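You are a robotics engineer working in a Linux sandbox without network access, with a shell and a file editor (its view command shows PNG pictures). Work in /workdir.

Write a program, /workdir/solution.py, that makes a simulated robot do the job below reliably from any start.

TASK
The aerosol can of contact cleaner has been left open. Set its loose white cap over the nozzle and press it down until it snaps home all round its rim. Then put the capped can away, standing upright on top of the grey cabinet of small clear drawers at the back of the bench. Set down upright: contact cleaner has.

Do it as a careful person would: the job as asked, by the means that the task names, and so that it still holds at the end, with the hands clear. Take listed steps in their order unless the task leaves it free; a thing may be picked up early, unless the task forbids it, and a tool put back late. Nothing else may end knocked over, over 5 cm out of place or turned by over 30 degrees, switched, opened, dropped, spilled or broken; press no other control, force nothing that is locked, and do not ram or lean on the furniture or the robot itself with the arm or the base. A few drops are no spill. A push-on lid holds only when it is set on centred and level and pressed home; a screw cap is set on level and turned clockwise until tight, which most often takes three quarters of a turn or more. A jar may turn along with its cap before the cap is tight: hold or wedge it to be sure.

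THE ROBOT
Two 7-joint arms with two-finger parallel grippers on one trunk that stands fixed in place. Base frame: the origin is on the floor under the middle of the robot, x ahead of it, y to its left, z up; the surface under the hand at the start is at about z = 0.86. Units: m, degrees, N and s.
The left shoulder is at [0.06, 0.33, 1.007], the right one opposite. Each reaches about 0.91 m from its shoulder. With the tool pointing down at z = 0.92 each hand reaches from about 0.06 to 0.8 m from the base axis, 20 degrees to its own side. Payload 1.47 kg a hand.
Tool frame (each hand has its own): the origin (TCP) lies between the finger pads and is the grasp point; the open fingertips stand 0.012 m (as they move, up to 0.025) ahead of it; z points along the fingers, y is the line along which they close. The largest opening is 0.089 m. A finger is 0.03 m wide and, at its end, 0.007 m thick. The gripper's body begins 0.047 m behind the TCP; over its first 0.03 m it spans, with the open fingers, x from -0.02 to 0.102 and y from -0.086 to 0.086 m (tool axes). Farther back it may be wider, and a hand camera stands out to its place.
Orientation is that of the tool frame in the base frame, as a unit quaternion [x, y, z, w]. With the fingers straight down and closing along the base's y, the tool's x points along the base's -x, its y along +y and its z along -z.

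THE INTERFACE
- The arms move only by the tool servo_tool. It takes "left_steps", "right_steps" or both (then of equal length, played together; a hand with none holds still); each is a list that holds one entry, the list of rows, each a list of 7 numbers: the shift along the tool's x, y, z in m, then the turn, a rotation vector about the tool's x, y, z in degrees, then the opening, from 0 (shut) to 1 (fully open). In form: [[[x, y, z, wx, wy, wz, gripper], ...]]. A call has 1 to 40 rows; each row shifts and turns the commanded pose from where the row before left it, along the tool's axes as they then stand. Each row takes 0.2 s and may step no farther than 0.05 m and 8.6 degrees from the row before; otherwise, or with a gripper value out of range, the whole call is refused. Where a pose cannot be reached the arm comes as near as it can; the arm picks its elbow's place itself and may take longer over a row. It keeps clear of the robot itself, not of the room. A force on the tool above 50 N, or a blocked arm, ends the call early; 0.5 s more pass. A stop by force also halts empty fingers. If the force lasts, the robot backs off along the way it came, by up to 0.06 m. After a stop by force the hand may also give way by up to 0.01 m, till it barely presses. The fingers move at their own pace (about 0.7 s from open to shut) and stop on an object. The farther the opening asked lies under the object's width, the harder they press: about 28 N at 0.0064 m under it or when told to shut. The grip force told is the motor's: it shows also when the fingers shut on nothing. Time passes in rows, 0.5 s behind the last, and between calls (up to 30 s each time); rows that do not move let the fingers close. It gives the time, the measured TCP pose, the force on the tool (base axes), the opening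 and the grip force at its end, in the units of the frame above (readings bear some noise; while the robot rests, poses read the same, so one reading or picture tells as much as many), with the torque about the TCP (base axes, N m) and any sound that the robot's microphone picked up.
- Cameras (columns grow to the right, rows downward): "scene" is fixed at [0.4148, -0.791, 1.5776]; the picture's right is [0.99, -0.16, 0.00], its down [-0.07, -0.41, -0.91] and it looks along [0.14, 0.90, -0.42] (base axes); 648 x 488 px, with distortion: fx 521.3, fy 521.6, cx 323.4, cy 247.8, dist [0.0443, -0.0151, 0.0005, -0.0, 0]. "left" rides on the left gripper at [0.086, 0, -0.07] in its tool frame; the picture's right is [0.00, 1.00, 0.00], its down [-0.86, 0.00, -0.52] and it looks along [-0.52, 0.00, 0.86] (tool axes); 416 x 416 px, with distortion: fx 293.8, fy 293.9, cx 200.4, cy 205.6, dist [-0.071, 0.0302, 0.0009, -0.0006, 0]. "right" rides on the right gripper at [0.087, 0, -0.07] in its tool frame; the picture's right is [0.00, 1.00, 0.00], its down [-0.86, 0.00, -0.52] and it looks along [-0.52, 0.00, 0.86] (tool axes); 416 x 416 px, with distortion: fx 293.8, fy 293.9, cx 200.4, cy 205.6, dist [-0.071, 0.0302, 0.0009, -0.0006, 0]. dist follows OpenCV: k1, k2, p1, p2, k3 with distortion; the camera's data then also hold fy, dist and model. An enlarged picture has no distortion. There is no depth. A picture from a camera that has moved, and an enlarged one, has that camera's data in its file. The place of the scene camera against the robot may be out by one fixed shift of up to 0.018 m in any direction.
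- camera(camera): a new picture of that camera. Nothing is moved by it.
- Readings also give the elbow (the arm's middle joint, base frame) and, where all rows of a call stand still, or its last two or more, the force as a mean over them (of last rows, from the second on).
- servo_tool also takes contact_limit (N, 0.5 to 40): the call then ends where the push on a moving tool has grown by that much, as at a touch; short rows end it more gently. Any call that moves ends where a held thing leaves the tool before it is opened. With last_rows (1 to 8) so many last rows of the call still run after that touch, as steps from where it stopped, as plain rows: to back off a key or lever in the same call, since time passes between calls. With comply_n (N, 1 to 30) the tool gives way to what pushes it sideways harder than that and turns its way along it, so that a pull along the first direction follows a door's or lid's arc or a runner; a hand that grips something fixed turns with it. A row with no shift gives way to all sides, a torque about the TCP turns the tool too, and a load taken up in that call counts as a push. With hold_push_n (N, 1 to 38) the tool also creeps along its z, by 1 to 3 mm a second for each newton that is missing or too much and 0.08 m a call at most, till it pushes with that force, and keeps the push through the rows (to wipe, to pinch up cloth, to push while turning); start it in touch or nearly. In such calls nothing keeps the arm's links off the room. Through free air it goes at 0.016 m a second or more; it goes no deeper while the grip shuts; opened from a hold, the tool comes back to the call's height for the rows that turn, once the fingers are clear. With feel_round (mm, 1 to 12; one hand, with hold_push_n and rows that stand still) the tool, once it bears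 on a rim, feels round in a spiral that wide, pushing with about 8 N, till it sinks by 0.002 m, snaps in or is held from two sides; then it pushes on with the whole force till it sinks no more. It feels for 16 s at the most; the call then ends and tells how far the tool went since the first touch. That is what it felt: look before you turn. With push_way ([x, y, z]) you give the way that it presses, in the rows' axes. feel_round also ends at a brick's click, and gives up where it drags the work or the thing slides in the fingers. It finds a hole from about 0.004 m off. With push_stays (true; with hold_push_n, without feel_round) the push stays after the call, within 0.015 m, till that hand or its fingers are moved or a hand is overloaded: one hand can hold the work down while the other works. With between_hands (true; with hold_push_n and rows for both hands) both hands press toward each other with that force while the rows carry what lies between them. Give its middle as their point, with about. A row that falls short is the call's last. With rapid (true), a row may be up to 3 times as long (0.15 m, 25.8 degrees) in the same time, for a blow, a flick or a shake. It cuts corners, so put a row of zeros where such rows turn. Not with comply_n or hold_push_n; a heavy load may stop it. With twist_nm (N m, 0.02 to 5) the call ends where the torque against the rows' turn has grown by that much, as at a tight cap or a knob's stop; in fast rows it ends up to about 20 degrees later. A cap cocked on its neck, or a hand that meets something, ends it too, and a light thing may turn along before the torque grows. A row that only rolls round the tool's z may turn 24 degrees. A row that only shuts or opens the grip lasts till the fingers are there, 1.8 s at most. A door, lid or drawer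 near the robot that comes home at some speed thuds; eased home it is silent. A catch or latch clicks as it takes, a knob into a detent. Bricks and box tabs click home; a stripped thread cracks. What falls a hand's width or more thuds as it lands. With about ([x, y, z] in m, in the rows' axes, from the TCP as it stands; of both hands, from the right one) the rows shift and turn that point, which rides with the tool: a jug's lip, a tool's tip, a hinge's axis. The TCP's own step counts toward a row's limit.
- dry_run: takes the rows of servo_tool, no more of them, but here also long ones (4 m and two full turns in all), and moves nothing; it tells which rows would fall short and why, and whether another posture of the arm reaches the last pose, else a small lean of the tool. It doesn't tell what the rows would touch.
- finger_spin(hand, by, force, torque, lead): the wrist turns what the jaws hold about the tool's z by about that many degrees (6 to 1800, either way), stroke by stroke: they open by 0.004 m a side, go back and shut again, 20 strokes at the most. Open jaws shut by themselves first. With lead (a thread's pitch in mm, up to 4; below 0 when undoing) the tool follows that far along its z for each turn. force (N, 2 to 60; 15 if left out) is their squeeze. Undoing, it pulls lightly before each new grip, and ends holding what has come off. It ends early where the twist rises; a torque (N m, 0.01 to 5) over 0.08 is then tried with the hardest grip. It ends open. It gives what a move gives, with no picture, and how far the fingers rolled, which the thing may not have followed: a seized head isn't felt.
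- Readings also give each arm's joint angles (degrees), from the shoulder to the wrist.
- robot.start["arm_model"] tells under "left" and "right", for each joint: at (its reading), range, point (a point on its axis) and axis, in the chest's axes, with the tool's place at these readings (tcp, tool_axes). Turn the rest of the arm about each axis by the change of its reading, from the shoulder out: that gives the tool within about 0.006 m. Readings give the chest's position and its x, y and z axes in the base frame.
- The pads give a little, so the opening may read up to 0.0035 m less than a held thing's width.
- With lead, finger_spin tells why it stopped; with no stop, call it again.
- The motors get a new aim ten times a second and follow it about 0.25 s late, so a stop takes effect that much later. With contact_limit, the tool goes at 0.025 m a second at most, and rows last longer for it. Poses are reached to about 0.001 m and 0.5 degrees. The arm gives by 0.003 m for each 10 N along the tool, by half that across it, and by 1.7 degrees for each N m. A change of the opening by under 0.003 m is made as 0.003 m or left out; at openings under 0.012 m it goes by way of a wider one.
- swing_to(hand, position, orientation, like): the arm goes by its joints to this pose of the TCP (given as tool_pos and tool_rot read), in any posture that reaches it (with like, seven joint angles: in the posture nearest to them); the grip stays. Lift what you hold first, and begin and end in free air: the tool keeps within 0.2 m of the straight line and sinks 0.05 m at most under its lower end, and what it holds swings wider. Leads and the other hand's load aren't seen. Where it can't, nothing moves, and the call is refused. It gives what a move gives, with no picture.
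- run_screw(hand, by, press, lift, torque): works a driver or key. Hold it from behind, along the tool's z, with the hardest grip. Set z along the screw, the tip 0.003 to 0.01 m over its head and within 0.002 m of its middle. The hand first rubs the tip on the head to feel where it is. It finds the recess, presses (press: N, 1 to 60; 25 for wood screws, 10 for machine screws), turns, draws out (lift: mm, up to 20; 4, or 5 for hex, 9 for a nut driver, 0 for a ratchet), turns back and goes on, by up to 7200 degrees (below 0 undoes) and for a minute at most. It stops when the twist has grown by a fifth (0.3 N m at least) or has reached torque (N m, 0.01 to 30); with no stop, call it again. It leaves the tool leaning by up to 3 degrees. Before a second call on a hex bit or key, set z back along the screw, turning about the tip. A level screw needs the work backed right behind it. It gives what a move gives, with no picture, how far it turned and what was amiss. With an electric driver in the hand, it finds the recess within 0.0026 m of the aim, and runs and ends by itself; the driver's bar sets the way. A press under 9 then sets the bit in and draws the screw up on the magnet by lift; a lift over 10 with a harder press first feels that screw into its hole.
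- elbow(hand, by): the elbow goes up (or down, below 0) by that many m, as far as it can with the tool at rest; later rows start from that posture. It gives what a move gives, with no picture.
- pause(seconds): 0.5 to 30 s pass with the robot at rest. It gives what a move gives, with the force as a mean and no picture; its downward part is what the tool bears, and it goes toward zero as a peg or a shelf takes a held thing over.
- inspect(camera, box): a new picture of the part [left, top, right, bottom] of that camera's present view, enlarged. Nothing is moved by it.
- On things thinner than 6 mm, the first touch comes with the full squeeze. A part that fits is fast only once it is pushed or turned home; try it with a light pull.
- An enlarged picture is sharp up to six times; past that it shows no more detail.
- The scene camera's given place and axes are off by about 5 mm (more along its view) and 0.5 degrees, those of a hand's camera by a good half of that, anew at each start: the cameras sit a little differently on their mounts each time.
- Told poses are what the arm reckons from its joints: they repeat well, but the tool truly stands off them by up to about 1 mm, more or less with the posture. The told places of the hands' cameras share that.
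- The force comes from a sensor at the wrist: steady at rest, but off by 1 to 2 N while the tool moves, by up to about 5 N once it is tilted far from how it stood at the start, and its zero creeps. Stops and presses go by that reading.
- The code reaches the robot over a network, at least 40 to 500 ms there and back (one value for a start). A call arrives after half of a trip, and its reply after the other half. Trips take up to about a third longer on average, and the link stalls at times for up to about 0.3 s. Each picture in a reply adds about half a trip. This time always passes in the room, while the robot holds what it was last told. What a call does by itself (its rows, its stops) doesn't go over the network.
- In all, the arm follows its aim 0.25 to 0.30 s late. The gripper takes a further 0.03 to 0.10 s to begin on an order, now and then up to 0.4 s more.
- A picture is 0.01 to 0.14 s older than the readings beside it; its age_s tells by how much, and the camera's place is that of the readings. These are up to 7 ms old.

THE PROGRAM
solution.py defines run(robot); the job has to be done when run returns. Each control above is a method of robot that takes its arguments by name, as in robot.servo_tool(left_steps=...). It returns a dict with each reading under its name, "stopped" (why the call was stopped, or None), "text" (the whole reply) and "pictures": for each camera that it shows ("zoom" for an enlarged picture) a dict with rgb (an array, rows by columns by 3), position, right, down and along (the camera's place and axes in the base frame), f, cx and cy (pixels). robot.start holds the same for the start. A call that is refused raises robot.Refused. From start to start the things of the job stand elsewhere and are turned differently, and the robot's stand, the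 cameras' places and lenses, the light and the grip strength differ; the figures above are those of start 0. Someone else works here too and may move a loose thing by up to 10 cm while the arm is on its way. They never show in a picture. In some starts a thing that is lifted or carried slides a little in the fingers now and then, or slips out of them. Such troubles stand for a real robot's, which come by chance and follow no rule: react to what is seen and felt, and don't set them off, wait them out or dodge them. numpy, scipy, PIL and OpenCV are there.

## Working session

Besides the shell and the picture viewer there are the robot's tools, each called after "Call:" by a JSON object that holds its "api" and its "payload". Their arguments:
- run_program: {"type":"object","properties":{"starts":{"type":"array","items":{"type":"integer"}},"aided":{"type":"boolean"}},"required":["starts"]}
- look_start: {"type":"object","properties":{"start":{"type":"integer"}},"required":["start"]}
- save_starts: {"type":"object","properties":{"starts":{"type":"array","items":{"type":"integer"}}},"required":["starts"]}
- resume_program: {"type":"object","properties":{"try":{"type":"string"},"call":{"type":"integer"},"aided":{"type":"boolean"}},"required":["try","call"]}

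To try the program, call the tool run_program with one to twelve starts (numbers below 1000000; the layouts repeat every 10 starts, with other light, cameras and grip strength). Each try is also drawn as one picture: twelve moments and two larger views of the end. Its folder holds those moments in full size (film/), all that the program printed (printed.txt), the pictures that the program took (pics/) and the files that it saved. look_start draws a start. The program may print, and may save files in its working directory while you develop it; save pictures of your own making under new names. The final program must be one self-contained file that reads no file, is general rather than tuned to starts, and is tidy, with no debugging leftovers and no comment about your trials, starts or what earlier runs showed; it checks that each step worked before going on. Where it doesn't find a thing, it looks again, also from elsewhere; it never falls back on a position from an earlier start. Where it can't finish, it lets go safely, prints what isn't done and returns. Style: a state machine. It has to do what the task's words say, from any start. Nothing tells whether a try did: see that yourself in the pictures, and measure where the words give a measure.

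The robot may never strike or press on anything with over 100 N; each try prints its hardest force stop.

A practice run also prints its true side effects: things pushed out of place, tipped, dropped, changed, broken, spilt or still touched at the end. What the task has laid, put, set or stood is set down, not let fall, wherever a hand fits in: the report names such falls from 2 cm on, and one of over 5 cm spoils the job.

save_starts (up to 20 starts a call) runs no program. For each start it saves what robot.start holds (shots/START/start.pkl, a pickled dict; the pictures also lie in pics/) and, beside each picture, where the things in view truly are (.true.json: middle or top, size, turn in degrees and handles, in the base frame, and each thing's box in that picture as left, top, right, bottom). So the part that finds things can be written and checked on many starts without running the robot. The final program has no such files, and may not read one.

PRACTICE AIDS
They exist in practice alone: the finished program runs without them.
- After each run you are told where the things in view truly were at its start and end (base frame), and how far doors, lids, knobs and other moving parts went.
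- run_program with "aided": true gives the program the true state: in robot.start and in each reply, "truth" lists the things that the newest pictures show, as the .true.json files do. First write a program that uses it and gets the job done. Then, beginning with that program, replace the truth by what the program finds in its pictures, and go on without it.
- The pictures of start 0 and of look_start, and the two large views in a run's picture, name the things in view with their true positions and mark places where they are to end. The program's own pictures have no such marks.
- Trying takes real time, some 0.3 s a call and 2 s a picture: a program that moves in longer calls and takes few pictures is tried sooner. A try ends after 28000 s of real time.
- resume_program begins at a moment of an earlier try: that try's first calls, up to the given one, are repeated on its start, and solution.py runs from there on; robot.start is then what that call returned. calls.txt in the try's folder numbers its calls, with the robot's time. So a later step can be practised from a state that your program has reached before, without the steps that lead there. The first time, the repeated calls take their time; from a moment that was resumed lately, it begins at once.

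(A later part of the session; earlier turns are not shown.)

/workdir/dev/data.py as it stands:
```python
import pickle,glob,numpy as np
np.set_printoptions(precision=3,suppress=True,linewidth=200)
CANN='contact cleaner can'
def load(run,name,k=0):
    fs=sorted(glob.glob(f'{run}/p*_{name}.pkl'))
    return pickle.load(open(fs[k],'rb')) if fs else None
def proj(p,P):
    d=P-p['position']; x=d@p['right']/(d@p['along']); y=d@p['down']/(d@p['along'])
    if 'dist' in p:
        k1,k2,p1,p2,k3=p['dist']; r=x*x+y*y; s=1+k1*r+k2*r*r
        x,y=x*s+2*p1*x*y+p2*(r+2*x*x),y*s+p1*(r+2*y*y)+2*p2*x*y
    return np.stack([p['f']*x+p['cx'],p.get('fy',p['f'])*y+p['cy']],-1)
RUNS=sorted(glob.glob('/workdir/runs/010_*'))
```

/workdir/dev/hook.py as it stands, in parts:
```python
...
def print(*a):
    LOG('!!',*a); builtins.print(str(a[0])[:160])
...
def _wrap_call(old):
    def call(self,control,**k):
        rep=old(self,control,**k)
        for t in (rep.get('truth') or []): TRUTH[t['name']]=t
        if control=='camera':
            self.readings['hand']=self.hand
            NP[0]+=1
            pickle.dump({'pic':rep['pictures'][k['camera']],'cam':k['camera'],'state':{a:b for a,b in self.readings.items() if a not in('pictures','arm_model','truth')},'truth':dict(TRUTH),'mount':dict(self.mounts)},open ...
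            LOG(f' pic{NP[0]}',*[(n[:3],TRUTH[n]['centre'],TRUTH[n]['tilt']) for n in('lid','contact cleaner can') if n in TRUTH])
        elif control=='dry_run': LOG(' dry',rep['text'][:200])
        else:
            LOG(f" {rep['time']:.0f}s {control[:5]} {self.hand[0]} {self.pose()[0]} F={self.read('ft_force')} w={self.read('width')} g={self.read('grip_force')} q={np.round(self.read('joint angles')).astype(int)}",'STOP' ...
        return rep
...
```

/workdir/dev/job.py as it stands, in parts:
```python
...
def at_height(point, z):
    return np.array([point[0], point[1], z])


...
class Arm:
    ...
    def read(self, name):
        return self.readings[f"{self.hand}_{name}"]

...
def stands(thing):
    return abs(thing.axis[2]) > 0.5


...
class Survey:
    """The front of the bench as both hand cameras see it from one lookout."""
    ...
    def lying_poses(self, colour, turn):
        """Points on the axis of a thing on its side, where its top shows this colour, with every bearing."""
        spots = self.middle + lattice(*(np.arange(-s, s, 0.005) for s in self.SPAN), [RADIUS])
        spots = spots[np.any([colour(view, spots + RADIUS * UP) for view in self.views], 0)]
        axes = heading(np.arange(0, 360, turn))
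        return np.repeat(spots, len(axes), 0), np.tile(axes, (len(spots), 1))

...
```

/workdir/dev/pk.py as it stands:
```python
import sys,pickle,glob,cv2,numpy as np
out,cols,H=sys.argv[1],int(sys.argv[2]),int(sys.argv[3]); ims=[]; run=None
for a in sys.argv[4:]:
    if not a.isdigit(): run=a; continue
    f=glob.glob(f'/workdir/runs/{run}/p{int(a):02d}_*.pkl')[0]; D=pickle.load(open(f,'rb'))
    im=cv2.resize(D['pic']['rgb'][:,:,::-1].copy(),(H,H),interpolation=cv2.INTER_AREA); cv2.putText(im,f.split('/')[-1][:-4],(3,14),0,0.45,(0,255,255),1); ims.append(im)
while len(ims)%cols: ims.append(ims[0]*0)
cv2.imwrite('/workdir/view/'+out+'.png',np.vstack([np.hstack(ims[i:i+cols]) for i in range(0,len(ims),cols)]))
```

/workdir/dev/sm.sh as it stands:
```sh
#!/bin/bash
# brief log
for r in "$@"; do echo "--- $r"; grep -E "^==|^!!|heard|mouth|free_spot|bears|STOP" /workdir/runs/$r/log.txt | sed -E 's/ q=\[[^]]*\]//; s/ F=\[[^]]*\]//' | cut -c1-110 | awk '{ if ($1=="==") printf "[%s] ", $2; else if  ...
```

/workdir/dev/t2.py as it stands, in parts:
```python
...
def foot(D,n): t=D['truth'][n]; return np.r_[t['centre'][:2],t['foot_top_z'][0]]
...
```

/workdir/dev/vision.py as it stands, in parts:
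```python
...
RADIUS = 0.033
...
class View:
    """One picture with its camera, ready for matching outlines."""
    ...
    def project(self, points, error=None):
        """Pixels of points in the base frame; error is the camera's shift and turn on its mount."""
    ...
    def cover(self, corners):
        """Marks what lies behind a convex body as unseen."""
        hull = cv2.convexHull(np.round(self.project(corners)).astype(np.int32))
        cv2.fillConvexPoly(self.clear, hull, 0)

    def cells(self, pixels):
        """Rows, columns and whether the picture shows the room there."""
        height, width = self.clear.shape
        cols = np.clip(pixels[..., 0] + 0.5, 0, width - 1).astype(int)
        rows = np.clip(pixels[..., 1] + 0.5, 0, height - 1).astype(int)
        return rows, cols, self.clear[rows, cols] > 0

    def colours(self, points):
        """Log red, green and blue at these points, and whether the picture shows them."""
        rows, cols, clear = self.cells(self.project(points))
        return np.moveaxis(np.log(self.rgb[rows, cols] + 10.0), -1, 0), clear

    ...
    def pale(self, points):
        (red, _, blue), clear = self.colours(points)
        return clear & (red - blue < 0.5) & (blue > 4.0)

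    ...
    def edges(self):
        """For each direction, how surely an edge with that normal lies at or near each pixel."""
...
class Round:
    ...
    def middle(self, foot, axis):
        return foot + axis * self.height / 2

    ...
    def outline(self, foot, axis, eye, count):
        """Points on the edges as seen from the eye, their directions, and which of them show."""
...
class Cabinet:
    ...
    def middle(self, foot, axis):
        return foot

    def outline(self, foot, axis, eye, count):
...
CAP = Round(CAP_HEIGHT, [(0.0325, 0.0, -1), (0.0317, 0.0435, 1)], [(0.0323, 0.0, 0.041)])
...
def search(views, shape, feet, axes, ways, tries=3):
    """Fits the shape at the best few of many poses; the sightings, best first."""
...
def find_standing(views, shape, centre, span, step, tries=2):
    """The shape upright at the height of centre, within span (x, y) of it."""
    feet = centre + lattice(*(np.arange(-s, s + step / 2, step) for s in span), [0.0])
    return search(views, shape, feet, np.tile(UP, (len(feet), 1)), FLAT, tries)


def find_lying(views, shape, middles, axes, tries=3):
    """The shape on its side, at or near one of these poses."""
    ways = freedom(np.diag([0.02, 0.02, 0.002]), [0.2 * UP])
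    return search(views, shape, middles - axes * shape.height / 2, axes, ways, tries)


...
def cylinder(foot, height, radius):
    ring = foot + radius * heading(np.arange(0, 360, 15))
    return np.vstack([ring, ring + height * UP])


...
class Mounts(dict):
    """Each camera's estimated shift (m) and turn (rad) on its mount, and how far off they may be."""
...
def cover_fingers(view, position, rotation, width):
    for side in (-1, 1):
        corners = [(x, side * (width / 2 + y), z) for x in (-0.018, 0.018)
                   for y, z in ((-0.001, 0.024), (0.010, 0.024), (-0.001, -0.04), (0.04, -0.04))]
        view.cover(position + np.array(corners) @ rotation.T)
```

View /workdir/runs/015_start28/film.png

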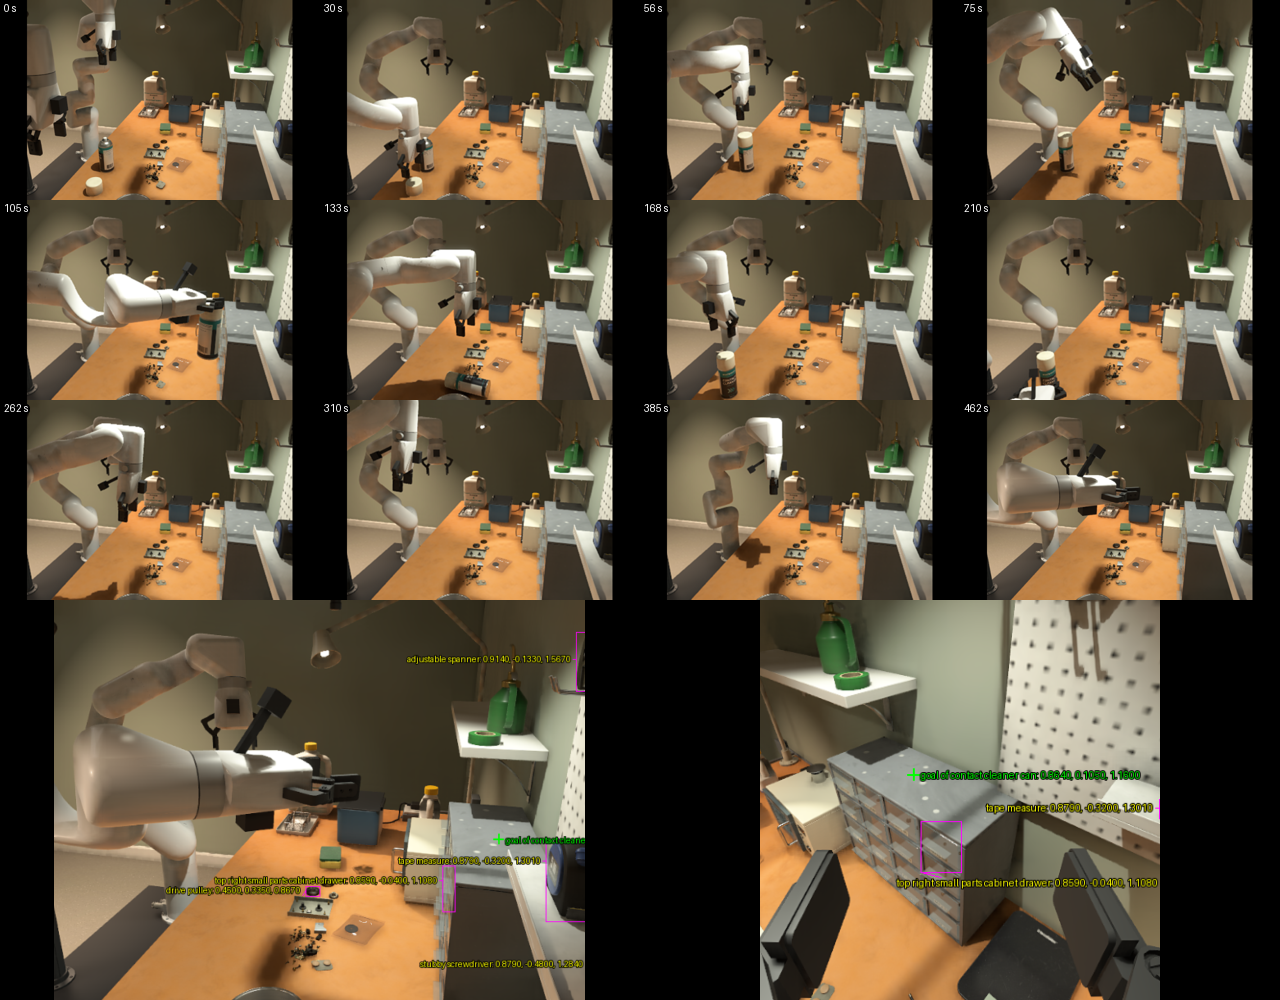

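```bash
cd /workdir; dev/sm.sh 015_start37 | cut -c1-420; echo; sed -E 's/ q=\[[^]]*\]//' runs/015_start32/log.txt | cut -c1-170 | sed -n '/== seat_cap/,$p' | head -40
```

```text
--- 015_start37
[survey] [take_cap] { mouth 0.02} { mouth 0.02} [seat_cap] { 39s servo r [0.2656 0.0837 1.0848] w=0.0579 g=0.1 STOP heard: thud} 
!! seat_cap: the held thing slipped out of the fingers
[stand_back] [survey] [take_cap] { mouth 0.03} { mouth 0.03} [seat_cap] { 81s servo r [0.2572 0.133 1.0191] w=0.0657 g=18.1 STOP} [press_cap] { 97s servo r [0.2577 0.1333 1.0612] w=0.0 g=21.8 STOP} { 100s servo r [0.2576 0.1335 1.0594] w=0.0 g=21.9 heard: snap} [find_cabinet] [survey] [take_can] [carry_can] { 137s servo r [0.4218 0.0396 1.1536] w=0.0 g=20.1 STOP heard: thud, thud} 
!! carry_can: the held thing slipped out of the fingers
[stand_back] [survey] [stand_can_up] { free_spot [ 0.22 -0.19 0.955]} { 167s servo l [0.2676 0.1886 1.0597] w=0.0 g=22.5 STOP} 
!! stand_can_up: the held thing slipped out of the fingers
[stand_back] [survey] [stand_can_up] { free_spot [ 0.28 -0.16 0.955]} { 203s servo l [0.338 0.2716 1.0796] w=0.0 g=19.8 STOP} 
!! stand_can_up: the held thing slipped out of the fingers
[stand_back] [survey] [stand_can_up] { free_spot [ 0.28 -0.16 0.955]} { 240s swing l [0.3124 0.1133 1.1304] w=0.0 g=22.2 STOP heard: thud, thud} 
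!! stand_can_up: the held thing slipped out of the fingers
[stand_back] [survey] [stand_can_up] { free_spot [ 0.28 -0.13 0.955]} { 271s servo r [0.3678 0.0478 1.0302] w=0.0 g=22.0 STOP} 
!! stand_can_up: the held thing slipped out of the fingers
[stand_back] [survey] [stand_can_up] { free_spot [0.25 0.14 0.955]} [put_back] { 313s servo l [0.2499 0.1399 0.9585] w=0.0648 g=28.0 STOP} [stand_back] [survey] [press_cap] { 345s servo r [0.246 0.1292 1.0598] w=0.0 g=21.8 STOP} { 364s servo r [0.2457 0.1293 1.0184] w=0.0657 g=22.3 STOP} { cap_bears_can True} [survey] [take_can] [carry_can] { 398s servo r [ 0.848 -0.0174 1.2662] w=0.0648 g=26.7 STOP} [check_result] 

== seat_cap r
 34s servo r [ 0.2435 -0.0077  1.0862] F=[0.0, -0.3, 0.5] w=0.0581 g=0.1 STOP heard: thud
!! seat_cap: the held thing slipped out of the fingers
== stand_back r
 36s servo r [ 0.2432 -0.0076  1.0862] F=[0.0, 0.1, 0.2] w=0.0889 g=0.0  heard: thud
 37s servo r [ 0.2434 -0.0077  1.1396] F=[0.1, 0.3, -0.1] w=0.0889 g=0.1 
== survey r
 39s swing r [ 0.2905 -0.0799  1.3104] F=[-0.2, 0.3, -0.1] w=0.0889 g=0.0 
 pic8 ('lid', [0.084, -0.018, 0.772], 90) ('con', [0.218, 0.051, 0.941], 0)
 pic9 ('lid', [0.084, -0.018, 0.772], 90) ('con', [0.218, 0.051, 0.941], 0)
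  see open 2 [0.218  0.0507 0.86  ] [0. 0. 1.] [0.67, 0.46, 0.31, 0.31] 0.9s
  see capped 2 [0.2178 0.0494 0.86  ] [0. 0. 1.] [0.43, 0.38, 0.34, 0.28] 0.7s
  see cap 2 [ 0.6132 -0.2311  0.86  ] [0. 0. 1.] [0.41, 0.41, 0.4, 0.39] 0.4s
  see cap 2 [ 0.4751 -0.165   0.8923] [-0.49 -0.87  0.  ] [0.4, 0.37, 0.36, 0.34, 0.33, 0.31] 1.0s
 44s swing r [ 0.4495 -0.0797  1.2206] F=[0.1, 0.1, 0.0] w=0.0889 g=0.1 
 pic10 ('lid', [0.084, -0.018, 0.772], 90) ('con', [0.218, 0.051, 0.941], 0)
 pic11 ('lid', [0.084, -0.018, 0.772], 90) ('con', [0.218, 0.051, 0.941], 0)
  see cap 2 [ 0.6176 -0.2301  0.86  ] [0. 0. 1.] [0.38, 0.37, 0.35, 0.34] 0.4s
  see cap 2 [0.4558 0.2112 0.8918] [-1.   0.1  0. ] [0.35, 0.33, 0.31, 0.31, 0.28, 0.27] 1.1s
 48s swing r [ 0.3481 -0.3514  1.2501] F=[-1.2, 0.1, -0.3] w=0.0889 g=0.1 
 pic12 ('lid', [0.084, -0.018, 0.772], 90) ('con', [0.218, 0.051, 0.941], 0)
 pic13 ('lid', [0.084, -0.018, 0.772], 90) ('con', [0.218, 0.051, 0.941], 0)
  see cap 2 [ 0.7196 -0.4093  0.86  ] [0. 0. 1.] [0.41, 0.41, 0.41, 0.38] 0.4s
  see cap 2 [ 0.6882 -0.6833  0.8937] [-0.08  1.    0.  ] [0.44, 0.42, 0.42, 0.4, 0.4, 0.36] 2.1s
 57s swing r [ 0.2205 -0.3996  1.2403] F=[-0.1, 0.1, 0.1] w=0.0889 g=0.0 
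 62s swing l [0.4004 0.14   1.2402] F=[-0.1, 0.1, 0.0] w=0.0889 g=0.1 
 pic14 ('lid', [0.084, -0.018, 0.772], 90) ('con', [0.218, 0.051, 0.941], 0)
 pic15 ('lid', [0.084, -0.018, 0.772], 90) ('con', [0.218, 0.051, 0.941], 0)
  see cap 2 [ 0.622 -0.275  0.86 ] [0. 0. 1.] [0.34, 0.34, 0.33, 0.28] 0.4s
  see cap 2 [0.4534 0.4253 0.8931] [-0.17  0.99  0.  ] [0.43, 0.43, 0.42, 0.42, 0.42, 0.41] 1.0s
 66s swing l [0.2695 0.4202 1.2198] F=[-0.1, 0.2, -0.1] w=0.0889 g=0.0 
 pic16 ('lid', [0.084, -0.018, 0.772], 90) ('con', [0.218, 0.051, 0.941], 0)
 pic17 ('lid', [0.084, -0.018, 0.772], 90) ('con', [0.218, 0.051, 0.941], 0)
  see cap 2 [0.285  0.7042 0.86  ] [0. 0. 1.] [0.47, 0.45, 0.43, 0.41] 0.4s
  see cap 2 [0.2854 0.7034 0.8933] [-0.07 -1.    0.  ] [0.46, 0.42, 0.42, 0.42, 0.41, 0.4] 1.8s
!! survey: the cap is nowhere to be seen
== stand_back l
 71s servo l [0.2702 0.4199 1.2199] F=[-0.1, 0.3, -0.2] w=0.0889 g=0.0 
 72s servo l [0.2702 0.4199 1.2199] F=[0.0, 0.3, -0.1] w=0.0889 g=0.0 
== survey l
```

View /workdir/runs/015_start32/film.png

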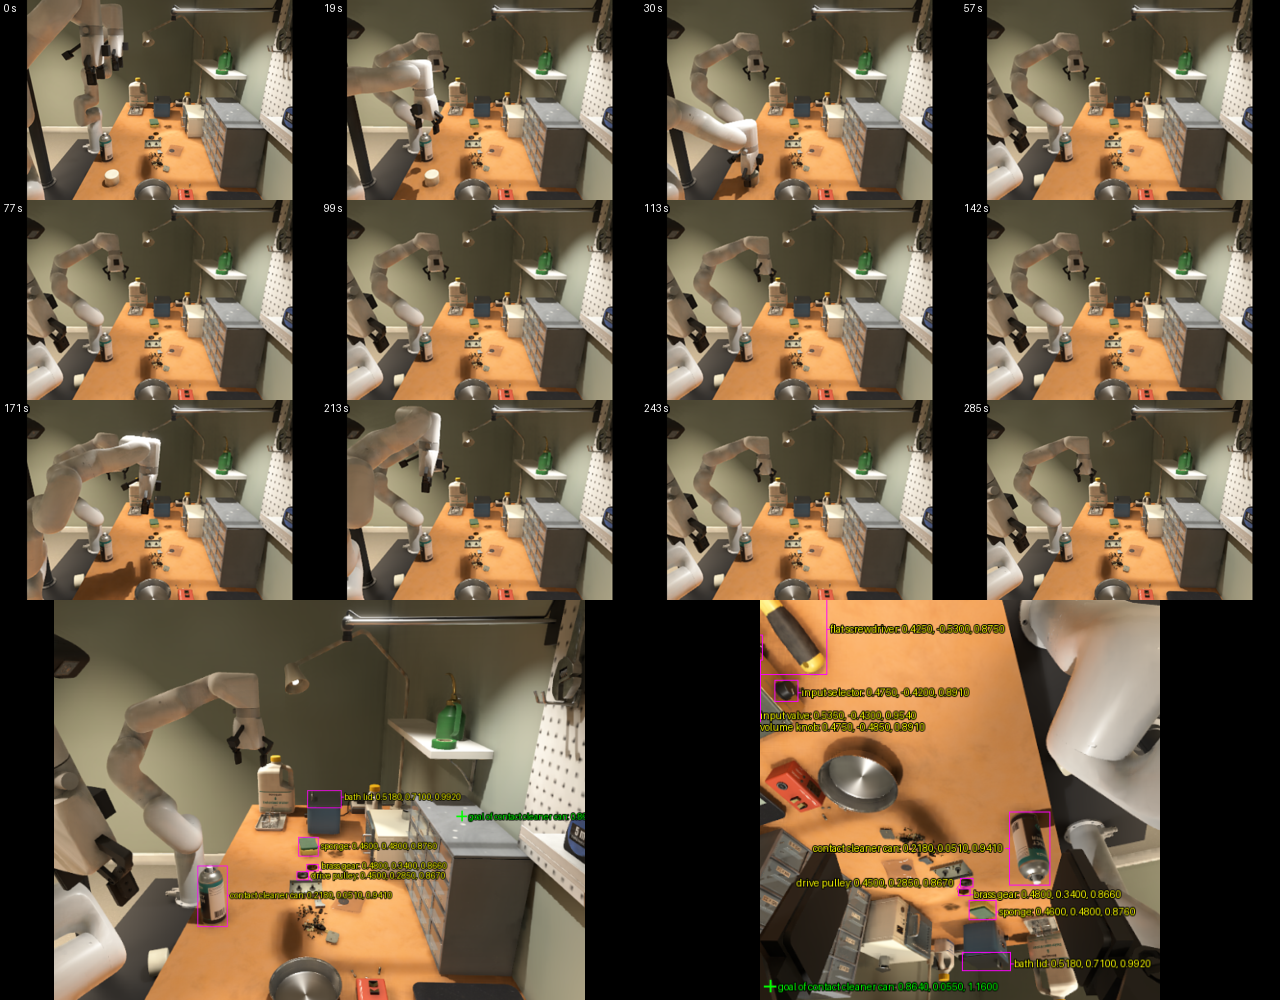

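```bash
cd /workdir; for r in 014_start34 014_start36 015_start28; do echo $r; grep "pic" runs/$r/log.txt | cut -d' ' -f3- | uniq | tail -4; done; ls runs/014_start34 | head -30; cat runs/015_start28/calls.txt | head -5; python dev/pk.py a 4 330 015_start32 8 9 014_start34 8 9 014_start36 8 9 015_start28 40 41
```

```text
014_start34
('lid', [0.29, -0.17, 0.883], 0) ('con', [0.192, -0.016, 0.941], 0)
('lid', [0.162, -0.083, 0.898], 36) ('con', [0.192, -0.016, 0.941], 0)
014_start36
('lid', [0.29, -0.17, 0.883], 0) ('con', [0.238, -0.008, 0.941], 0)
('lid', [0.227, -0.043, 1.08], 0) ('con', [0.238, -0.008, 0.941], 0)
('lid', [0.163, -0.457, 0.883], 180) ('con', [0.238, -0.008, 0.941], 0)
015_start28
('lid', [0.29, -0.086, 1.014], 0) ('con', [0.29, -0.085, 0.941], 0)
('lid', [0.29, -0.085, 1.014], 0) ('con', [-0.016, -1.116, 0.033], 90)
('lid', [0.29, -0.085, 1.014], 0) ('con', [-0.012, -1.055, 0.033], 90)
('lid', [0.29, -0.085, 1.014], 0) ('con', [-0.003, -0.939, 0.033], 90)
calls.txt
film
film.png
log.txt
p01_survey.pkl
p02_survey.pkl
p03_take-cap.pkl
p04_take-cap.pkl
p05_take-cap.pkl
p06_survey.pkl
p07_survey.pkl
p08_survey.pkl
p09_survey.pkl
p10_survey.pkl
p11_survey.pkl
p12_survey.pkl
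p13_survey.pkl
p14_survey.pkl
p15_survey.pkl
p16_survey.pkl
p17_survey.pkl
p18_survey.pkl
p19_survey.pkl
p20_survey.pkl
p21_survey.pkl
p22_survey.pkl
p23_survey.pkl
p24_survey.pkl
p25_survey.pkl
p26_survey.pkl
1 5.3 s swing_to
2 7.4 s swing_to
3 7.8 s camera
4 8.4 s camera
5 15.3 s swing_to
```

View /workdir/view/a.png

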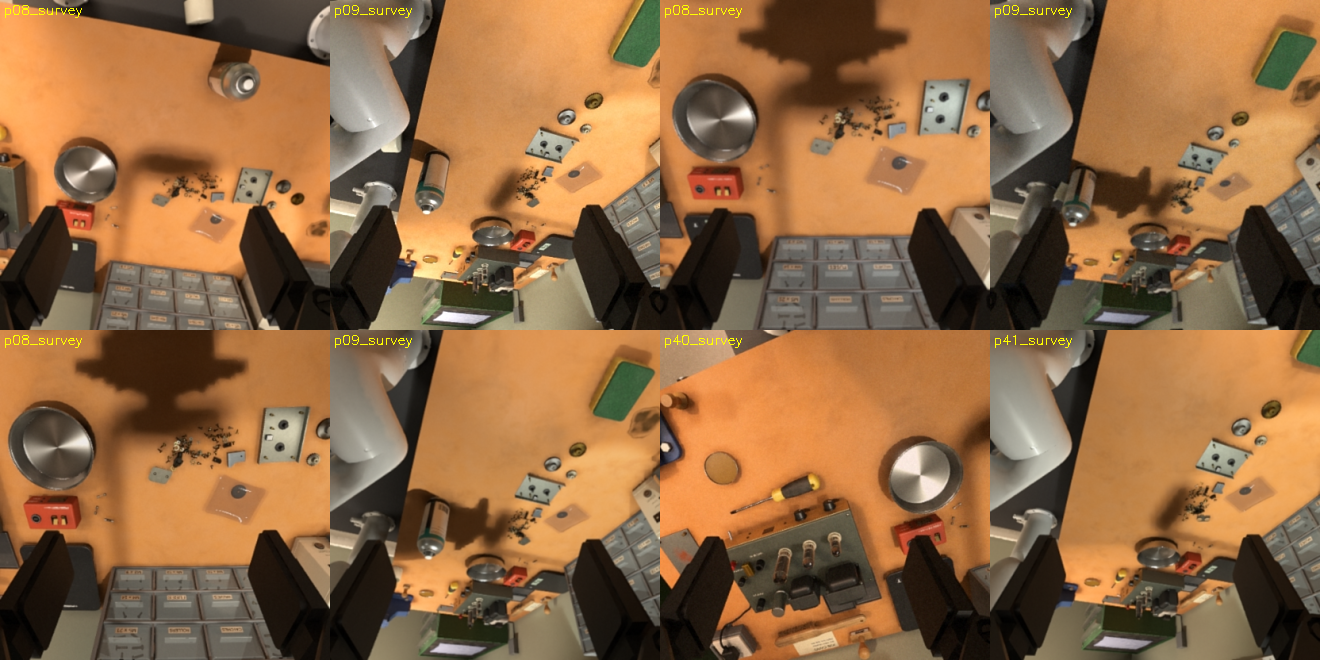

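```bash
cd /workdir; sed -E 's/ q=\[[^]]*\]//' runs/014_start36/log.txt | cut -c1-150 | sed -n '/== seat_cap/,$p' | head -34; python dev/pk.py a 4 330 014_start36 10 11 16 17 014_start34 6 7 10 11; tail -3 runs/014_start36/printed.txt
```

```text
== seat_cap r
 31s servo r [ 0.2721 -0.0209  1.0859] F=[0.0, 0.0, 0.4] w=0.0584 g=0.1 
!! seat_cap: the held thing slipped out of the fingers
== stand_back r
 32s servo r [ 0.2721 -0.0209  1.0855] F=[-0.1, -0.1, 0.3] w=0.0884 g=0.0 
 33s servo r [ 0.2731 -0.0212  1.1388] F=[0.1, 0.1, 0.0] w=0.0884 g=0.0 
== survey r
 35s swing r [ 0.2906 -0.0798  1.3099] F=[0.3, 0.3, 0.0] w=0.0884 g=0.0 
 pic6 ('lid', [0.227, -0.043, 1.08], 0) ('con', [0.238, -0.008, 0.941], 0)
 pic7 ('lid', [0.227, -0.043, 1.08], 0) ('con', [0.238, -0.008, 0.941], 0)
  see open 2 [ 0.2366 -0.0101  0.86  ] [0. 0. 1.] [0.63, 0.41, 0.36, 0.31] 1.0s
  see capped 2 [ 0.2366 -0.0097  0.86  ] [0. 0. 1.] [0.44, 0.38, 0.31, 0.28] 0.7s
  see cap 2 [ 0.495  -0.2374  0.86  ] [0. 0. 1.] [0.35, 0.34, 0.34, 0.29] 0.3s
  see cap 2 [ 0.4556 -0.2519  0.8932] [-0.56 -0.83  0.  ] [0.38, 0.35, 0.34, 0.34, 0.3, 0.28] 0.9s
 39s swing r [ 0.4508 -0.0807  1.2194] F=[0.0, -0.4, 0.5] w=0.0884 g=0.0 
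 pic8 ('lid', [0.227, -0.043, 1.08], 0) ('con', [0.238, -0.008, 0.941], 0)
 pic9 ('lid', [0.227, -0.043, 1.08], 0) ('con', [0.238, -0.008, 0.941], 0)
  see cap 2 [ 0.4441 -0.2656  0.86  ] [0. 0. 1.] [0.4, 0.38, 0.35, 0.34] 0.8s
  see cap 2 [ 0.438  -0.2963  0.8932] [0.18 0.98 0.  ] [0.43, 0.42, 0.41, 0.34, 0.34, 0.33] 1.2s
 43s swing r [ 0.351  -0.3492  1.2495] F=[0.3, -0.2, 0.0] w=0.0884 g=0.0 
 pic10 ('lid', [0.163, -0.457, 0.883], 180) ('con', [0.238, -0.008, 0.941], 0)
 pic11 ('lid', [0.163, -0.457, 0.883], 180) ('con', [0.238, -0.008, 0.941], 0)
  see cap 2 [ 0.1621 -0.459   0.86  ] [0. 0. 1.] [0.51, 0.32, 0.32, 0.31] 0.8s
  see cap 2 [ 0.6979 -0.6232  0.8936] [-0.98  0.22  0.  ] [0.46, 0.43, 0.43, 0.41, 0.36, 0.29] 1.8s
 52s swing r [ 0.22   -0.4     1.2397] F=[0.8, 0.2, -0.2] w=0.0884 g=0.0 
 57s swing l [0.4003 0.1403 1.2398] F=[0.3, 0.4, 0.4] w=0.0888 g=0.1 
 pic12 ('lid', [0.163, -0.457, 0.883], 180) ('con', [0.238, -0.008, 0.941], 0)
 pic13 ('lid', [0.163, -0.457, 0.883], 180) ('con', [0.238, -0.008, 0.941], 0)
  see cap 2 [0.4364 0.1506 0.86  ] [0. 0. 1.] [0.3, 0.3, 0.28, 0.25] 0.5s
  see cap 2 [0.4352 0.1482 0.8924] [ 0.04 -1.    0.  ] [0.48, 0.47, 0.4, 0.4, 0.37, 0.37] 1.1s
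 60s swing l [0.27   0.4203 1.2201] F=[0.0, 0.1, -0.1] w=0.0888 g=0.1 
 pic14 ('lid', [0.163, -0.457, 0.883], 180) ('con', [0.238, -0.008, 0.941], 0)
 pic15 ('lid', [0.163, -0.457, 0.883], 180) ('con', [0.238, -0.008, 0.941], 0)
  see cap 2 [0.2884 0.6822 0.86  ] [0. 0. 1.] [0.44, 0.42, 0.4, 0.35] 0.4s
survey: the cap is nowhere to be seen
Not done: the cap is not pressed home on the can.
Not done: the can does not stand on the cabinet.
```

View /workdir/view/a.png

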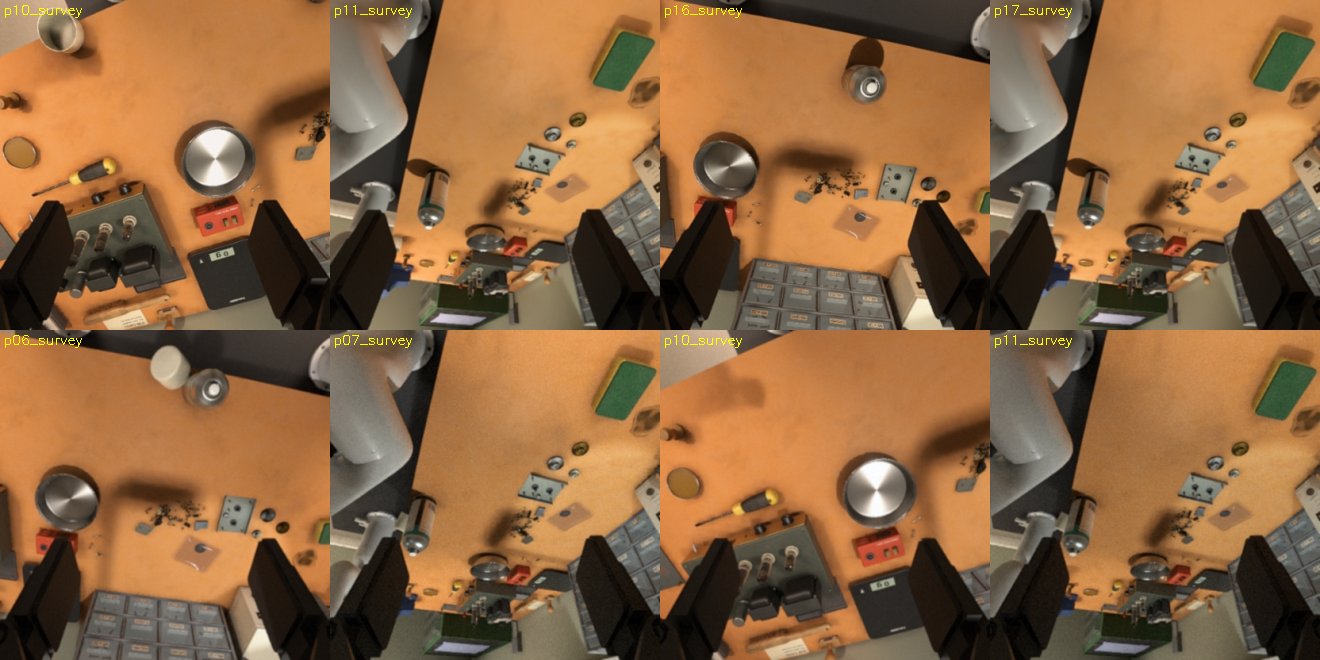

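```bash
cd /workdir; ls runs/015_start27 | grep carry; ls runs/015_start37 | grep carry; ls runs/015_start34 | grep carry; grep -B3 -A3 "see cap 1" runs/015_start{27,37,34,31}/log.txt | grep -A1 -B2 "see cap 1 \[ 0.[67]" | cut -c1-170; python dev/pk.py a 4 330 015_start28 17 015_start27 17 014_start34 16 17
```

```text
p17_carry-can.pkl
p52_carry-can.pkl
p17_carry-can.pkl
runs/015_start27/log.txt- 89s servo r [ 0.7205 -0.1296  1.2943] F=[0.0, 0.3, -2.1] w=0.0655 g=23.5 q=[  6   7   7  90  92  29 -96] 
runs/015_start27/log.txt- pic17 ('lid', [0.722, -0.13, 1.352], 1) ('con', [0.722, -0.13, 1.28], 1)
runs/015_start27/log.txt:  see cap 1 [ 0.7221 -0.1313  1.3296] [0. 0. 1.] [0.56] 0.0s
runs/015_start27/log.txt- 92s servo r [ 0.8473 -0.0163  1.2942] F=[-0.2, -0.4, -1.7] w=0.0655 g=23.7 q=[ 20  55  -3  23  59  28 -55] 
--
runs/015_start37/log.txt- 392s servo r [ 0.7215 -0.131   1.2944] F=[0.5, -0.8, -3.2] w=0.0648 g=26.9 q=[  5   7   8  90  92  28 -96] 
runs/015_start37/log.txt- pic52 ('lid', [0.72, -0.131, 1.344], 1) ('con', [0.72, -0.131, 1.272], 1)
runs/015_start37/log.txt:  see cap 1 [ 0.7201 -0.1312  1.322 ] [0. 0. 1.] [0.6] 0.0s
runs/015_start37/log.txt- 396s servo r [ 0.8484 -0.0174  1.2938] F=[-0.3, -1.0, -2.8] w=0.0648 g=26.5 q=[ 19  57  -2  21  56  29 -53] 
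--
runs/015_start34/log.txt- 83s servo r [ 0.7039 -0.2138  1.316 ] F=[-0.2, 0.0, -2.6] w=0.0647 g=27.9 q=[ 27   0 -22  96  90  30 -94] 
runs/015_start34/log.txt- pic17 ('lid', [0.702, -0.215, 1.374], 0) ('con', [0.702, -0.215, 1.301], 0)
runs/015_start34/log.txt:  see cap 1 [ 0.7031 -0.214   1.3514] [0. 0. 1.] [0.59] 0.0s
runs/015_start34/log.txt- 85s servo r [ 0.8417 -0.1147  1.3181] F=[-0.4, -0.4, -1.1] w=0.0647 g=28.0 q=[ 25  39 -26  48  87  31 -71] 
--
runs/015_start31/log.txt- 83s servo r [ 0.7152 -0.1268  1.3094] F=[-4.1, 1.0, -4.7] w=0.0652 g=27.9 q=[  6   6   7  90  89  29 -93] 
runs/015_start31/log.txt- pic17 ('lid', [0.714, -0.129, 1.366], 0) ('con', [0.714, -0.128, 1.293], 0)
runs/015_start31/log.txt:  see cap 1 [ 0.715  -0.1268  1.3453] [0. 0. 1.] [0.6] 0.0s
runs/015_start31/log.txt- 86s servo r [ 0.8406 -0.0115  1.3073] F=[-3.3, 1.3, -5.6] w=0.0652 g=28.0 q=[ 16  56  15  22  37  27 -48] 
```

View /workdir/view/a.png

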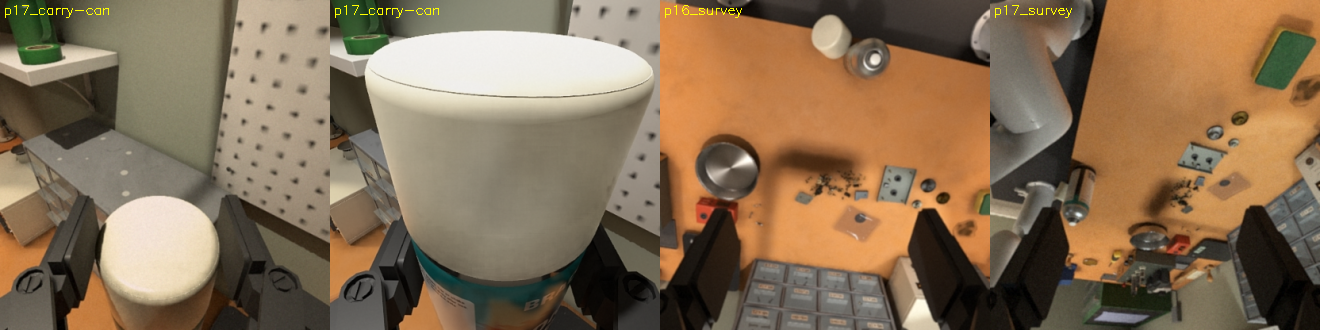

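```bash
cd /workdir; cat dev/t2.py | head -40; ls runs; nproc
```

```text
from t1 import *
def tool(D): s=D['state']; return np.array(s['right_tool_pos']),Rotation.from_quat(s['right_tool_rot']).as_matrix()
def foot(D,n): t=D['truth'][n]; return np.r_[t['centre'][:2],t['foot_top_z'][0]]
def e(s,f,k=2): return ','.join(f'{x:4.1f}' for x in (s.foot-f)[:k]*1000)+f'/{s.score:.2f}'
a=np.linspace(0,6.28,24); ring=np.c_[np.cos(a),np.sin(a),0*a]*0.034
if __name__=='__main__':
  for r in RUNS:
    m=Mounts(); D={n:load(r,n) for n in 'surveyA capA capB capC caplift canA canB canC seated pressed sideA sideB canheld canlift canfront cabL cabR check done'.split()}
    V={n:view(d,'left' if n=='cabL' else 'right',m) for n,d in D.items() if d}
    cap=foot(D['capA'],'lid'); can=foot(D['capA'],CANN); o=r[-2:]; off=np.array([0.0071,0.0043,0])
    s=find_standing([V['capB']],CAP,cap+off,(.12,.12),.003)[0]; o+=' raw '+e(s,cap)
    s=fit([V[n] for n in('surveyA','capA','capB')],CAP,s.foot,UP,FLAT,reaches=(16,12,8,6,4,3,2,2),calibrate=True); o+=' cal '+e(s,cap)
    s=find_standing([V['capC']],CAP,cap+off,(.015,.015),.0015)[0]; o+=' C '+e(s,cap)
    if D['canB']:
        for n in('canA','canB'):
            p,R=tool(D[n]); V[n].cover(np.r_[p+ring-[0,0,0.029],p+ring+[0,0,0.02]])
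            s=find_standing([V[n]],OPEN_CAN,can+off,(.12,.12),.0025)[0]; o+=f' {n} '+e(s,can)
        s=fit([V['canA'],V['canB']],OPEN_CAN,s.foot,UP,FLAT,calibrate=True); o+=' AB '+e(s,can)
        for n in('seated','sideA','sideB'):
            s=find_standing([V[n]],CAPPED_CAN,can+off,(.012,.012),.0015,3)[0]; o+=f' {n[-2:]} '+e(s,can)
    print(o)
002_start0
003_start0
004_start0
005_start10
006_start20
007_start21
007_start22
007_start23
007_start24
007_start25
007_start26
007_start27
007_start28
007_start29
008_start27
008_start30
008_start31
008_start32
008_start33
008_start34
008_start35
008_start36
009_start27
010_start30
010_start31
010_start32
010_start33
010_start34
010_start35
010_start36
010_start37
010_start38
010_start39
010_start40
010_start41
011_start30
011_start34
012_start27
012_start30
012_start32
012_start34
013_start30
013_start33
013_start35
013_start36
013_start39
014_start30
014_start31
014_start34
014_start36
014_start38
014_start39
015_start27
015_start28
015_start31
015_start32
015_start34
015_start37
2
```

```bash
cd /workdir/dev; head -20 t1.py; cat > u1.py <<'EOF'
# candidates for the cap in all survey pairs, with labels
import glob,pickle,sys,re,numpy as np
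exec(open('/workdir/dev/vision.py').read()); exec(open('/workdir/dev/job.py').read())
np.set_printoptions(precision=3,suppress=True,linewidth=200)
def mk(D,m,sh=1):
    h=D.get('cam','right'); v=View(h,D['pic'],m,sh); s=D['state']
    cover_fingers(v,np.array(s[h+'_tool_pos']),Rotation.from_quat(s[h+'_tool_rot']).as_matrix(),s[h+'_width']); return v
def pairs(pat):
    for r in sorted(glob.glob('/workdir/runs/'+pat)):
        fs=sorted(glob.glob(r+'/p*_survey.pkl'),key=lambda f:int(re.search(r'/p(\d+)_',f).group(1))); seen=set()
        for a,b in zip(fs[::2],fs[1::2]):
            A,B=(pickle.load(open(f,'rb')) for f in(a,b))
            if 'cam' not in A: break
            t=B['truth']; h=A['cam']; p=np.array(A['state'][h+'_tool_pos'])
            key=(tuple(p.round(1)),tuple(t.get('lid',{}).get('centre',[])))
            if key in seen: continue
            seen.add(key); yield a[14:-11],A,B,t,p[1]+(0.05 if h=='right' else -0.05)
if __name__=='__main__':
    out=[]
    for name,A,B,t,y in pairs('01[3-9]*'):
        can=t['contact cleaner can']; lid=t.get('lid')
        if not lid or np.linalg.norm(np.subtract(lid['centre'],can['centre']))<0.08: continue
        m=Mounts(); m.update(A.get('mount',{})); vs=[mk(A,m),mk(B,m)]; S=Survey(vs,y)
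        for v in vs: v.cover(cylinder(at_height(can['centre'],.86),0.155,RADIUS+.003))
        c=find_standing(vs,CAP,S.middle,S.SPAN,0.006,4); mid,ax=S.lying_poses(View.pale,24); c+=find_lying(vs,CAP,mid,ax,6)
        for s in c:
            ok=np.linalg.norm(CAP.middle(s.foot,s.axis)-lid['centre'])<0.012 and stands(s)==(abs(lid['tilt']-90)>45)
            out.append((name,ok,s.foot,s.axis,s.score,lid['tilt'],np.linalg.norm(CAP.middle(s.foot,s.axis)-lid['centre'])))
    pickle.dump(out,open('cands.pkl','wb')); print(len(out),sum(o[1] for o in out))
EOF
time python u1.py
```

```text
from data import *
from vision import *
import time
def view(D,cam,m,shrink=1):
    v=View(cam,D['pic'],m,shrink); s=D['state']
    if cam!='scene': cover_fingers(v,np.array(s[cam+'_tool_pos']),Rotation.from_quat(s[cam+'_tool_rot']).as_matrix(),s[cam+'_width'])
    v.raw=cv2.resize(D['pic']['rgb'],v.clear.shape[::-1],interpolation=cv2.INTER_AREA); return v
def draw(v,*ss,z=1):
    im=cv2.resize(v.raw[:,:,::-1].copy(),None,fx=z,fy=z,interpolation=cv2.INTER_CUBIC); m=cv2.resize(v.clear,None,fx=z,fy=z,interpolation=cv2.INTER_NEAREST); im[m==0]=im[m==0]//2+np.array([60,0,0],np.uint8)
    for s in ss:
        _,px,_,sh=traced(v,s.shape,s.foot[None],s.axis[None],48)
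        for q in px[0][sh[0]]: cv2.circle(im,tuple(np.round((q+0.5)*z-0.5).astype(int)),1 if z>1 else 0,(0,255,0),-1)
    return im
FLAT=freedom(0.02*np.eye(3)[:2])
def peaks(sc,P,n,sep):
    out=[]; sc=sc.copy()
    for _ in range(n):
        i=np.argmax(sc); out.append(i); sc[np.linalg.norm(P-P[i],axis=1)<sep]=-1
    return out
if __name__=='__main__':
760 64
real	2m24.843s
user	2m16.233s
sys	0m0.480s
```

```bash
cd /workdir/dev; cat > u2.py <<'EOF'
from u1 import *
C=pickle.load(open('cands.pkl','rb')); by={}
for c in C: by.setdefault(c[0],[]).append(c)
def feats(vs,foot,axis):
    mid=CAP.middle(foot,axis); ins=[];outs=[];bri=[];tex=[]
    for v in vs:
        pts=CAP.outline(foot[None],axis[None],v.eye,16)[0][0]
        P=np.vstack([mid+(pts-mid)*k for k in(0.3,0.55,0.8)])
        (r,g,b),cl=v.colours(P); 
        if cl.sum()<10: continue
        ins+=list(v.pale(P)[cl]); bri+=list(b[cl])
        rows,cols,_=v.cells(v.project(P)); tex+=list(v.edges().max(0)[rows,cols][cl])
    return np.mean(ins),np.median(bri),np.mean(tex)
R=[]
for name,A,B,t,y in pairs('01[3-9]*'):
    if name not in by: continue
    m=Mounts(); m.update(A.get('mount',{})); vs=[mk(A,m),mk(B,m)]; can=t['contact cleaner can']
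    for v in vs: v.cover(cylinder(at_height(can['centre'],.86),0.155,RADIUS+.003))
    for c in by[name]:
        R.append((name,c[1],c[4],*feats(vs,c[2],c[3]),c[5],c[6],*c[2][:2]))
pickle.dump(R,open('feats.pkl','wb'))
print('true'); seen=set()
for r in sorted([r for r in R if r[1]],key=lambda r:-r[2]):
    if r[0] not in seen: seen.add(r[0]); print(r[0],np.array(r[2:]).round(2))
print('false')
for r in sorted([r for r in R if r[7]>0.06],key=lambda r:-r[2])[:25]: print(r[0],np.array(r[2:]).round(2))
print('false pale')
for r in sorted([r for r in R if r[7]>0.06 and r[3]>0.75],key=lambda r:-r[2])[:12]: print(r[0],np.array(r[2:]).round(2))
EOF
python u2.py 2>&1 | grep -v Warn
```

```text
true
013_start39/p01 [ 0.83  0.86  5.27  0.52  0.    0.    0.29 -0.12]
014_start39/p01 [ 0.83  0.87  5.27  0.51  0.    0.    0.29 -0.12]
014_start30/p01 [ 0.83  0.81  5.26  0.53  0.    0.    0.29 -0.12]
013_start30/p01 [ 0.83  0.82  5.25  0.53  0.    0.    0.29 -0.12]
013_start33/p01 [ 0.82  0.86  5.33  0.52  0.    0.    0.29 -0.12]
014_start30/p18 [0.8  0.85 5.17 0.43 0.   0.   0.34 0.11]
013_start35/p01 [ 0.8   0.72  5.19  0.52  0.    0.    0.29 -0.12]
014_start34/p01 [ 0.79  0.86  5.3   0.52  0.    0.    0.29 -0.17]
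015_start34/p01 [ 0.78  0.86  5.3   0.52  0.    0.    0.29 -0.17]
015_start32/p01 [ 0.78  0.96  5.44  0.48  0.    0.    0.29 -0.12]
015_start27/p01 [ 0.76  0.99  5.46  0.35  0.    0.    0.29 -0.07]
015_start37/p01 [ 0.74  1.    5.4   0.34  0.    0.    0.29 -0.07]
014_start36/p01 [ 0.71  0.95  5.37  0.38  0.    0.01  0.29 -0.17]
013_start36/p01 [ 0.7   0.97  5.37  0.38  0.    0.01  0.28 -0.17]
014_start31/p06 [0.68 1.   5.31 0.3  0.   0.   0.24 0.  ]
015_start28/p01 [ 0.67  1.    5.3   0.4   0.    0.    0.29 -0.07]
015_start37/p08 [ 0.67  1.    5.38  0.3   0.    0.    0.26 -0.01]
014_start30/p06 [ 0.66  0.8   5.28  0.62 90.    0.    0.59  0.04]
014_start31/p01 [ 0.66  1.    5.46  0.38  0.    0.    0.29 -0.07]
015_start31/p01 [ 0.66  1.    5.46  0.38  0.    0.    0.29 -0.07]
014_start38/p01 [ 0.64  1.    5.19  0.38  0.    0.    0.29 -0.07]
014_start38/p26 [  0.63   0.83   4.88   0.59 176.     0.     0.68   0.21]
014_start38/p32 [  0.63   0.57   4.71   0.59 176.     0.     0.67   0.21]
014_start38/p42 [  0.62   0.56   4.67   0.59 177.     0.     0.67   0.21]
014_start38/p22 [  0.62   0.81   4.77   0.58 176.     0.     0.67   0.2 ]
014_start38/p36 [  0.62   0.81   4.85   0.59 177.     0.     0.68   0.21]
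014_start38/p12 [  0.62   0.1    3.77   0.62 171.     0.01   0.46   0.08]
014_start38/p46 [  0.62   0.8    4.8    0.59 177.     0.     0.68   0.21]
014_start38/p28 [  0.61   0.89   4.86   0.57 176.     0.     0.67   0.21]
014_start38/p52 [  0.61   0.55   4.62   0.61 177.     0.     0.67   0.21]
014_start38/p48 [  0.6    0.89   4.88   0.55 177.     0.     0.67   0.21]
014_start38/p38 [  0.6    0.9    4.99   0.57 177.     0.     0.67   0.21]
014_start38/p08 [  0.57   0.01   3.73   0.58 171.     0.     0.45   0.08]
014_start38/p06 [  0.57   0.04   3.83   0.61 171.     0.01   0.46   0.08]
014_start36/p20 [  0.53   0.79   4.66   0.59 180.     0.     0.16  -0.46]
014_start36/p10 [  0.51   0.83   4.64   0.57 180.     0.     0.16  -0.46]
false
014_start38/p18 [  0.62   0.83   4.85   0.57 179.     0.33   0.68   0.2 ]
014_start30/p18 [ 0.55  0.    3.19  0.47  0.    0.29  0.2  -0.14]
014_start34/p10 [ 0.5   0.14  3.75  0.68 36.    0.82  0.68 -0.7 ]
014_start34/p10 [ 0.49  0.14  3.78  0.68 36.    0.82  0.69 -0.74]
014_start36/p12 [  0.49   0.86   4.78   0.64 180.     0.64   0.44   0.15]
015_start28/p42 [0.49 0.68 4.31 0.55 0.   0.61 0.46 0.47]
014_start34/p30 [ 0.49  0.21  3.85  0.68 36.    0.82  0.68 -0.7 ]
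014_start34/p14 [ 0.49  0.79  4.22  0.55 36.    0.57  0.45  0.38]
014_start34/p10 [ 0.49  0.14  3.78  0.68 36.    0.82  0.68 -0.7 ]
015_start32/p59 [0.48 0.95 4.45 0.64 0.   0.3  0.28 0.7 ]
015_start32/p59 [0.48 0.99 4.56 0.63 0.   0.33 0.29 0.7 ]
013_start36/p01 [ 0.48  0.    3.24  0.51  0.    0.2   0.18 -0.01]
014_start34/p30 [ 0.47  0.22  3.88  0.68 36.    0.82  0.69 -0.74]
015_start32/p59 [0.47 0.96 4.48 0.64 0.   0.31 0.28 0.74]
014_start36/p12 [  0.47   0.85   4.78   0.65 180.     0.65   0.44   0.1 ]
014_start38/p42 [  0.47   0.68   4.29   0.57 177.     0.38   0.45   0.49]
014_start36/p01 [ 0.47  0.    3.21  0.52  0.    0.2   0.18 -0.01]
015_start32/p16 [ 0.47  1.    4.62  0.6  90.    0.76  0.28  0.7 ]
015_start28/p44 [0.47 0.86 4.33 0.62 0.   0.88 0.29 0.77]
014_start34/p14 [ 0.47  0.98  4.43  0.62 36.    0.77  0.28  0.66]
014_start34/p20 [ 0.46  0.19  3.82  0.68 36.    0.82  0.69 -0.74]
015_start28/p42 [0.46 0.51 4.16 0.71 0.   0.67 0.71 0.41]
015_start28/p44 [0.46 0.87 4.38 0.6  0.   0.84 0.29 0.75]
015_start32/p59 [0.46 0.98 4.45 0.63 0.   0.3  0.29 0.73]
014_start34/p12 [ 0.46  0.86  4.86  0.65 36.    0.35  0.44  0.11]
false pale
014_start38/p18 [  0.62   0.83   4.85   0.57 179.     0.33   0.68   0.2 ]
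014_start36/p12 [  0.49   0.86   4.78   0.64 180.     0.64   0.44   0.15]
014_start34/p14 [ 0.49  0.79  4.22  0.55 36.    0.57  0.45  0.38]
015_start32/p59 [0.48 0.95 4.45 0.64 0.   0.3  0.28 0.7 ]
015_start32/p59 [0.48 0.99 4.56 0.63 0.   0.33 0.29 0.7 ]
015_start32/p59 [0.47 0.96 4.48 0.64 0.   0.31 0.28 0.74]
014_start36/p12 [  0.47   0.85   4.78   0.65 180.     0.65   0.44   0.1 ]
015_start32/p16 [ 0.47  1.    4.62  0.6  90.    0.76  0.28  0.7 ]
015_start28/p44 [0.47 0.86 4.33 0.62 0.   0.88 0.29 0.77]
014_start34/p14 [ 0.47  0.98  4.43  0.62 36.    0.77  0.28  0.66]
015_start28/p44 [0.46 0.87 4.38 0.6  0.   0.84 0.29 0.75]
015_start32/p59 [0.46 0.98 4.45 0.63 0.   0.3  0.29 0.73]
```

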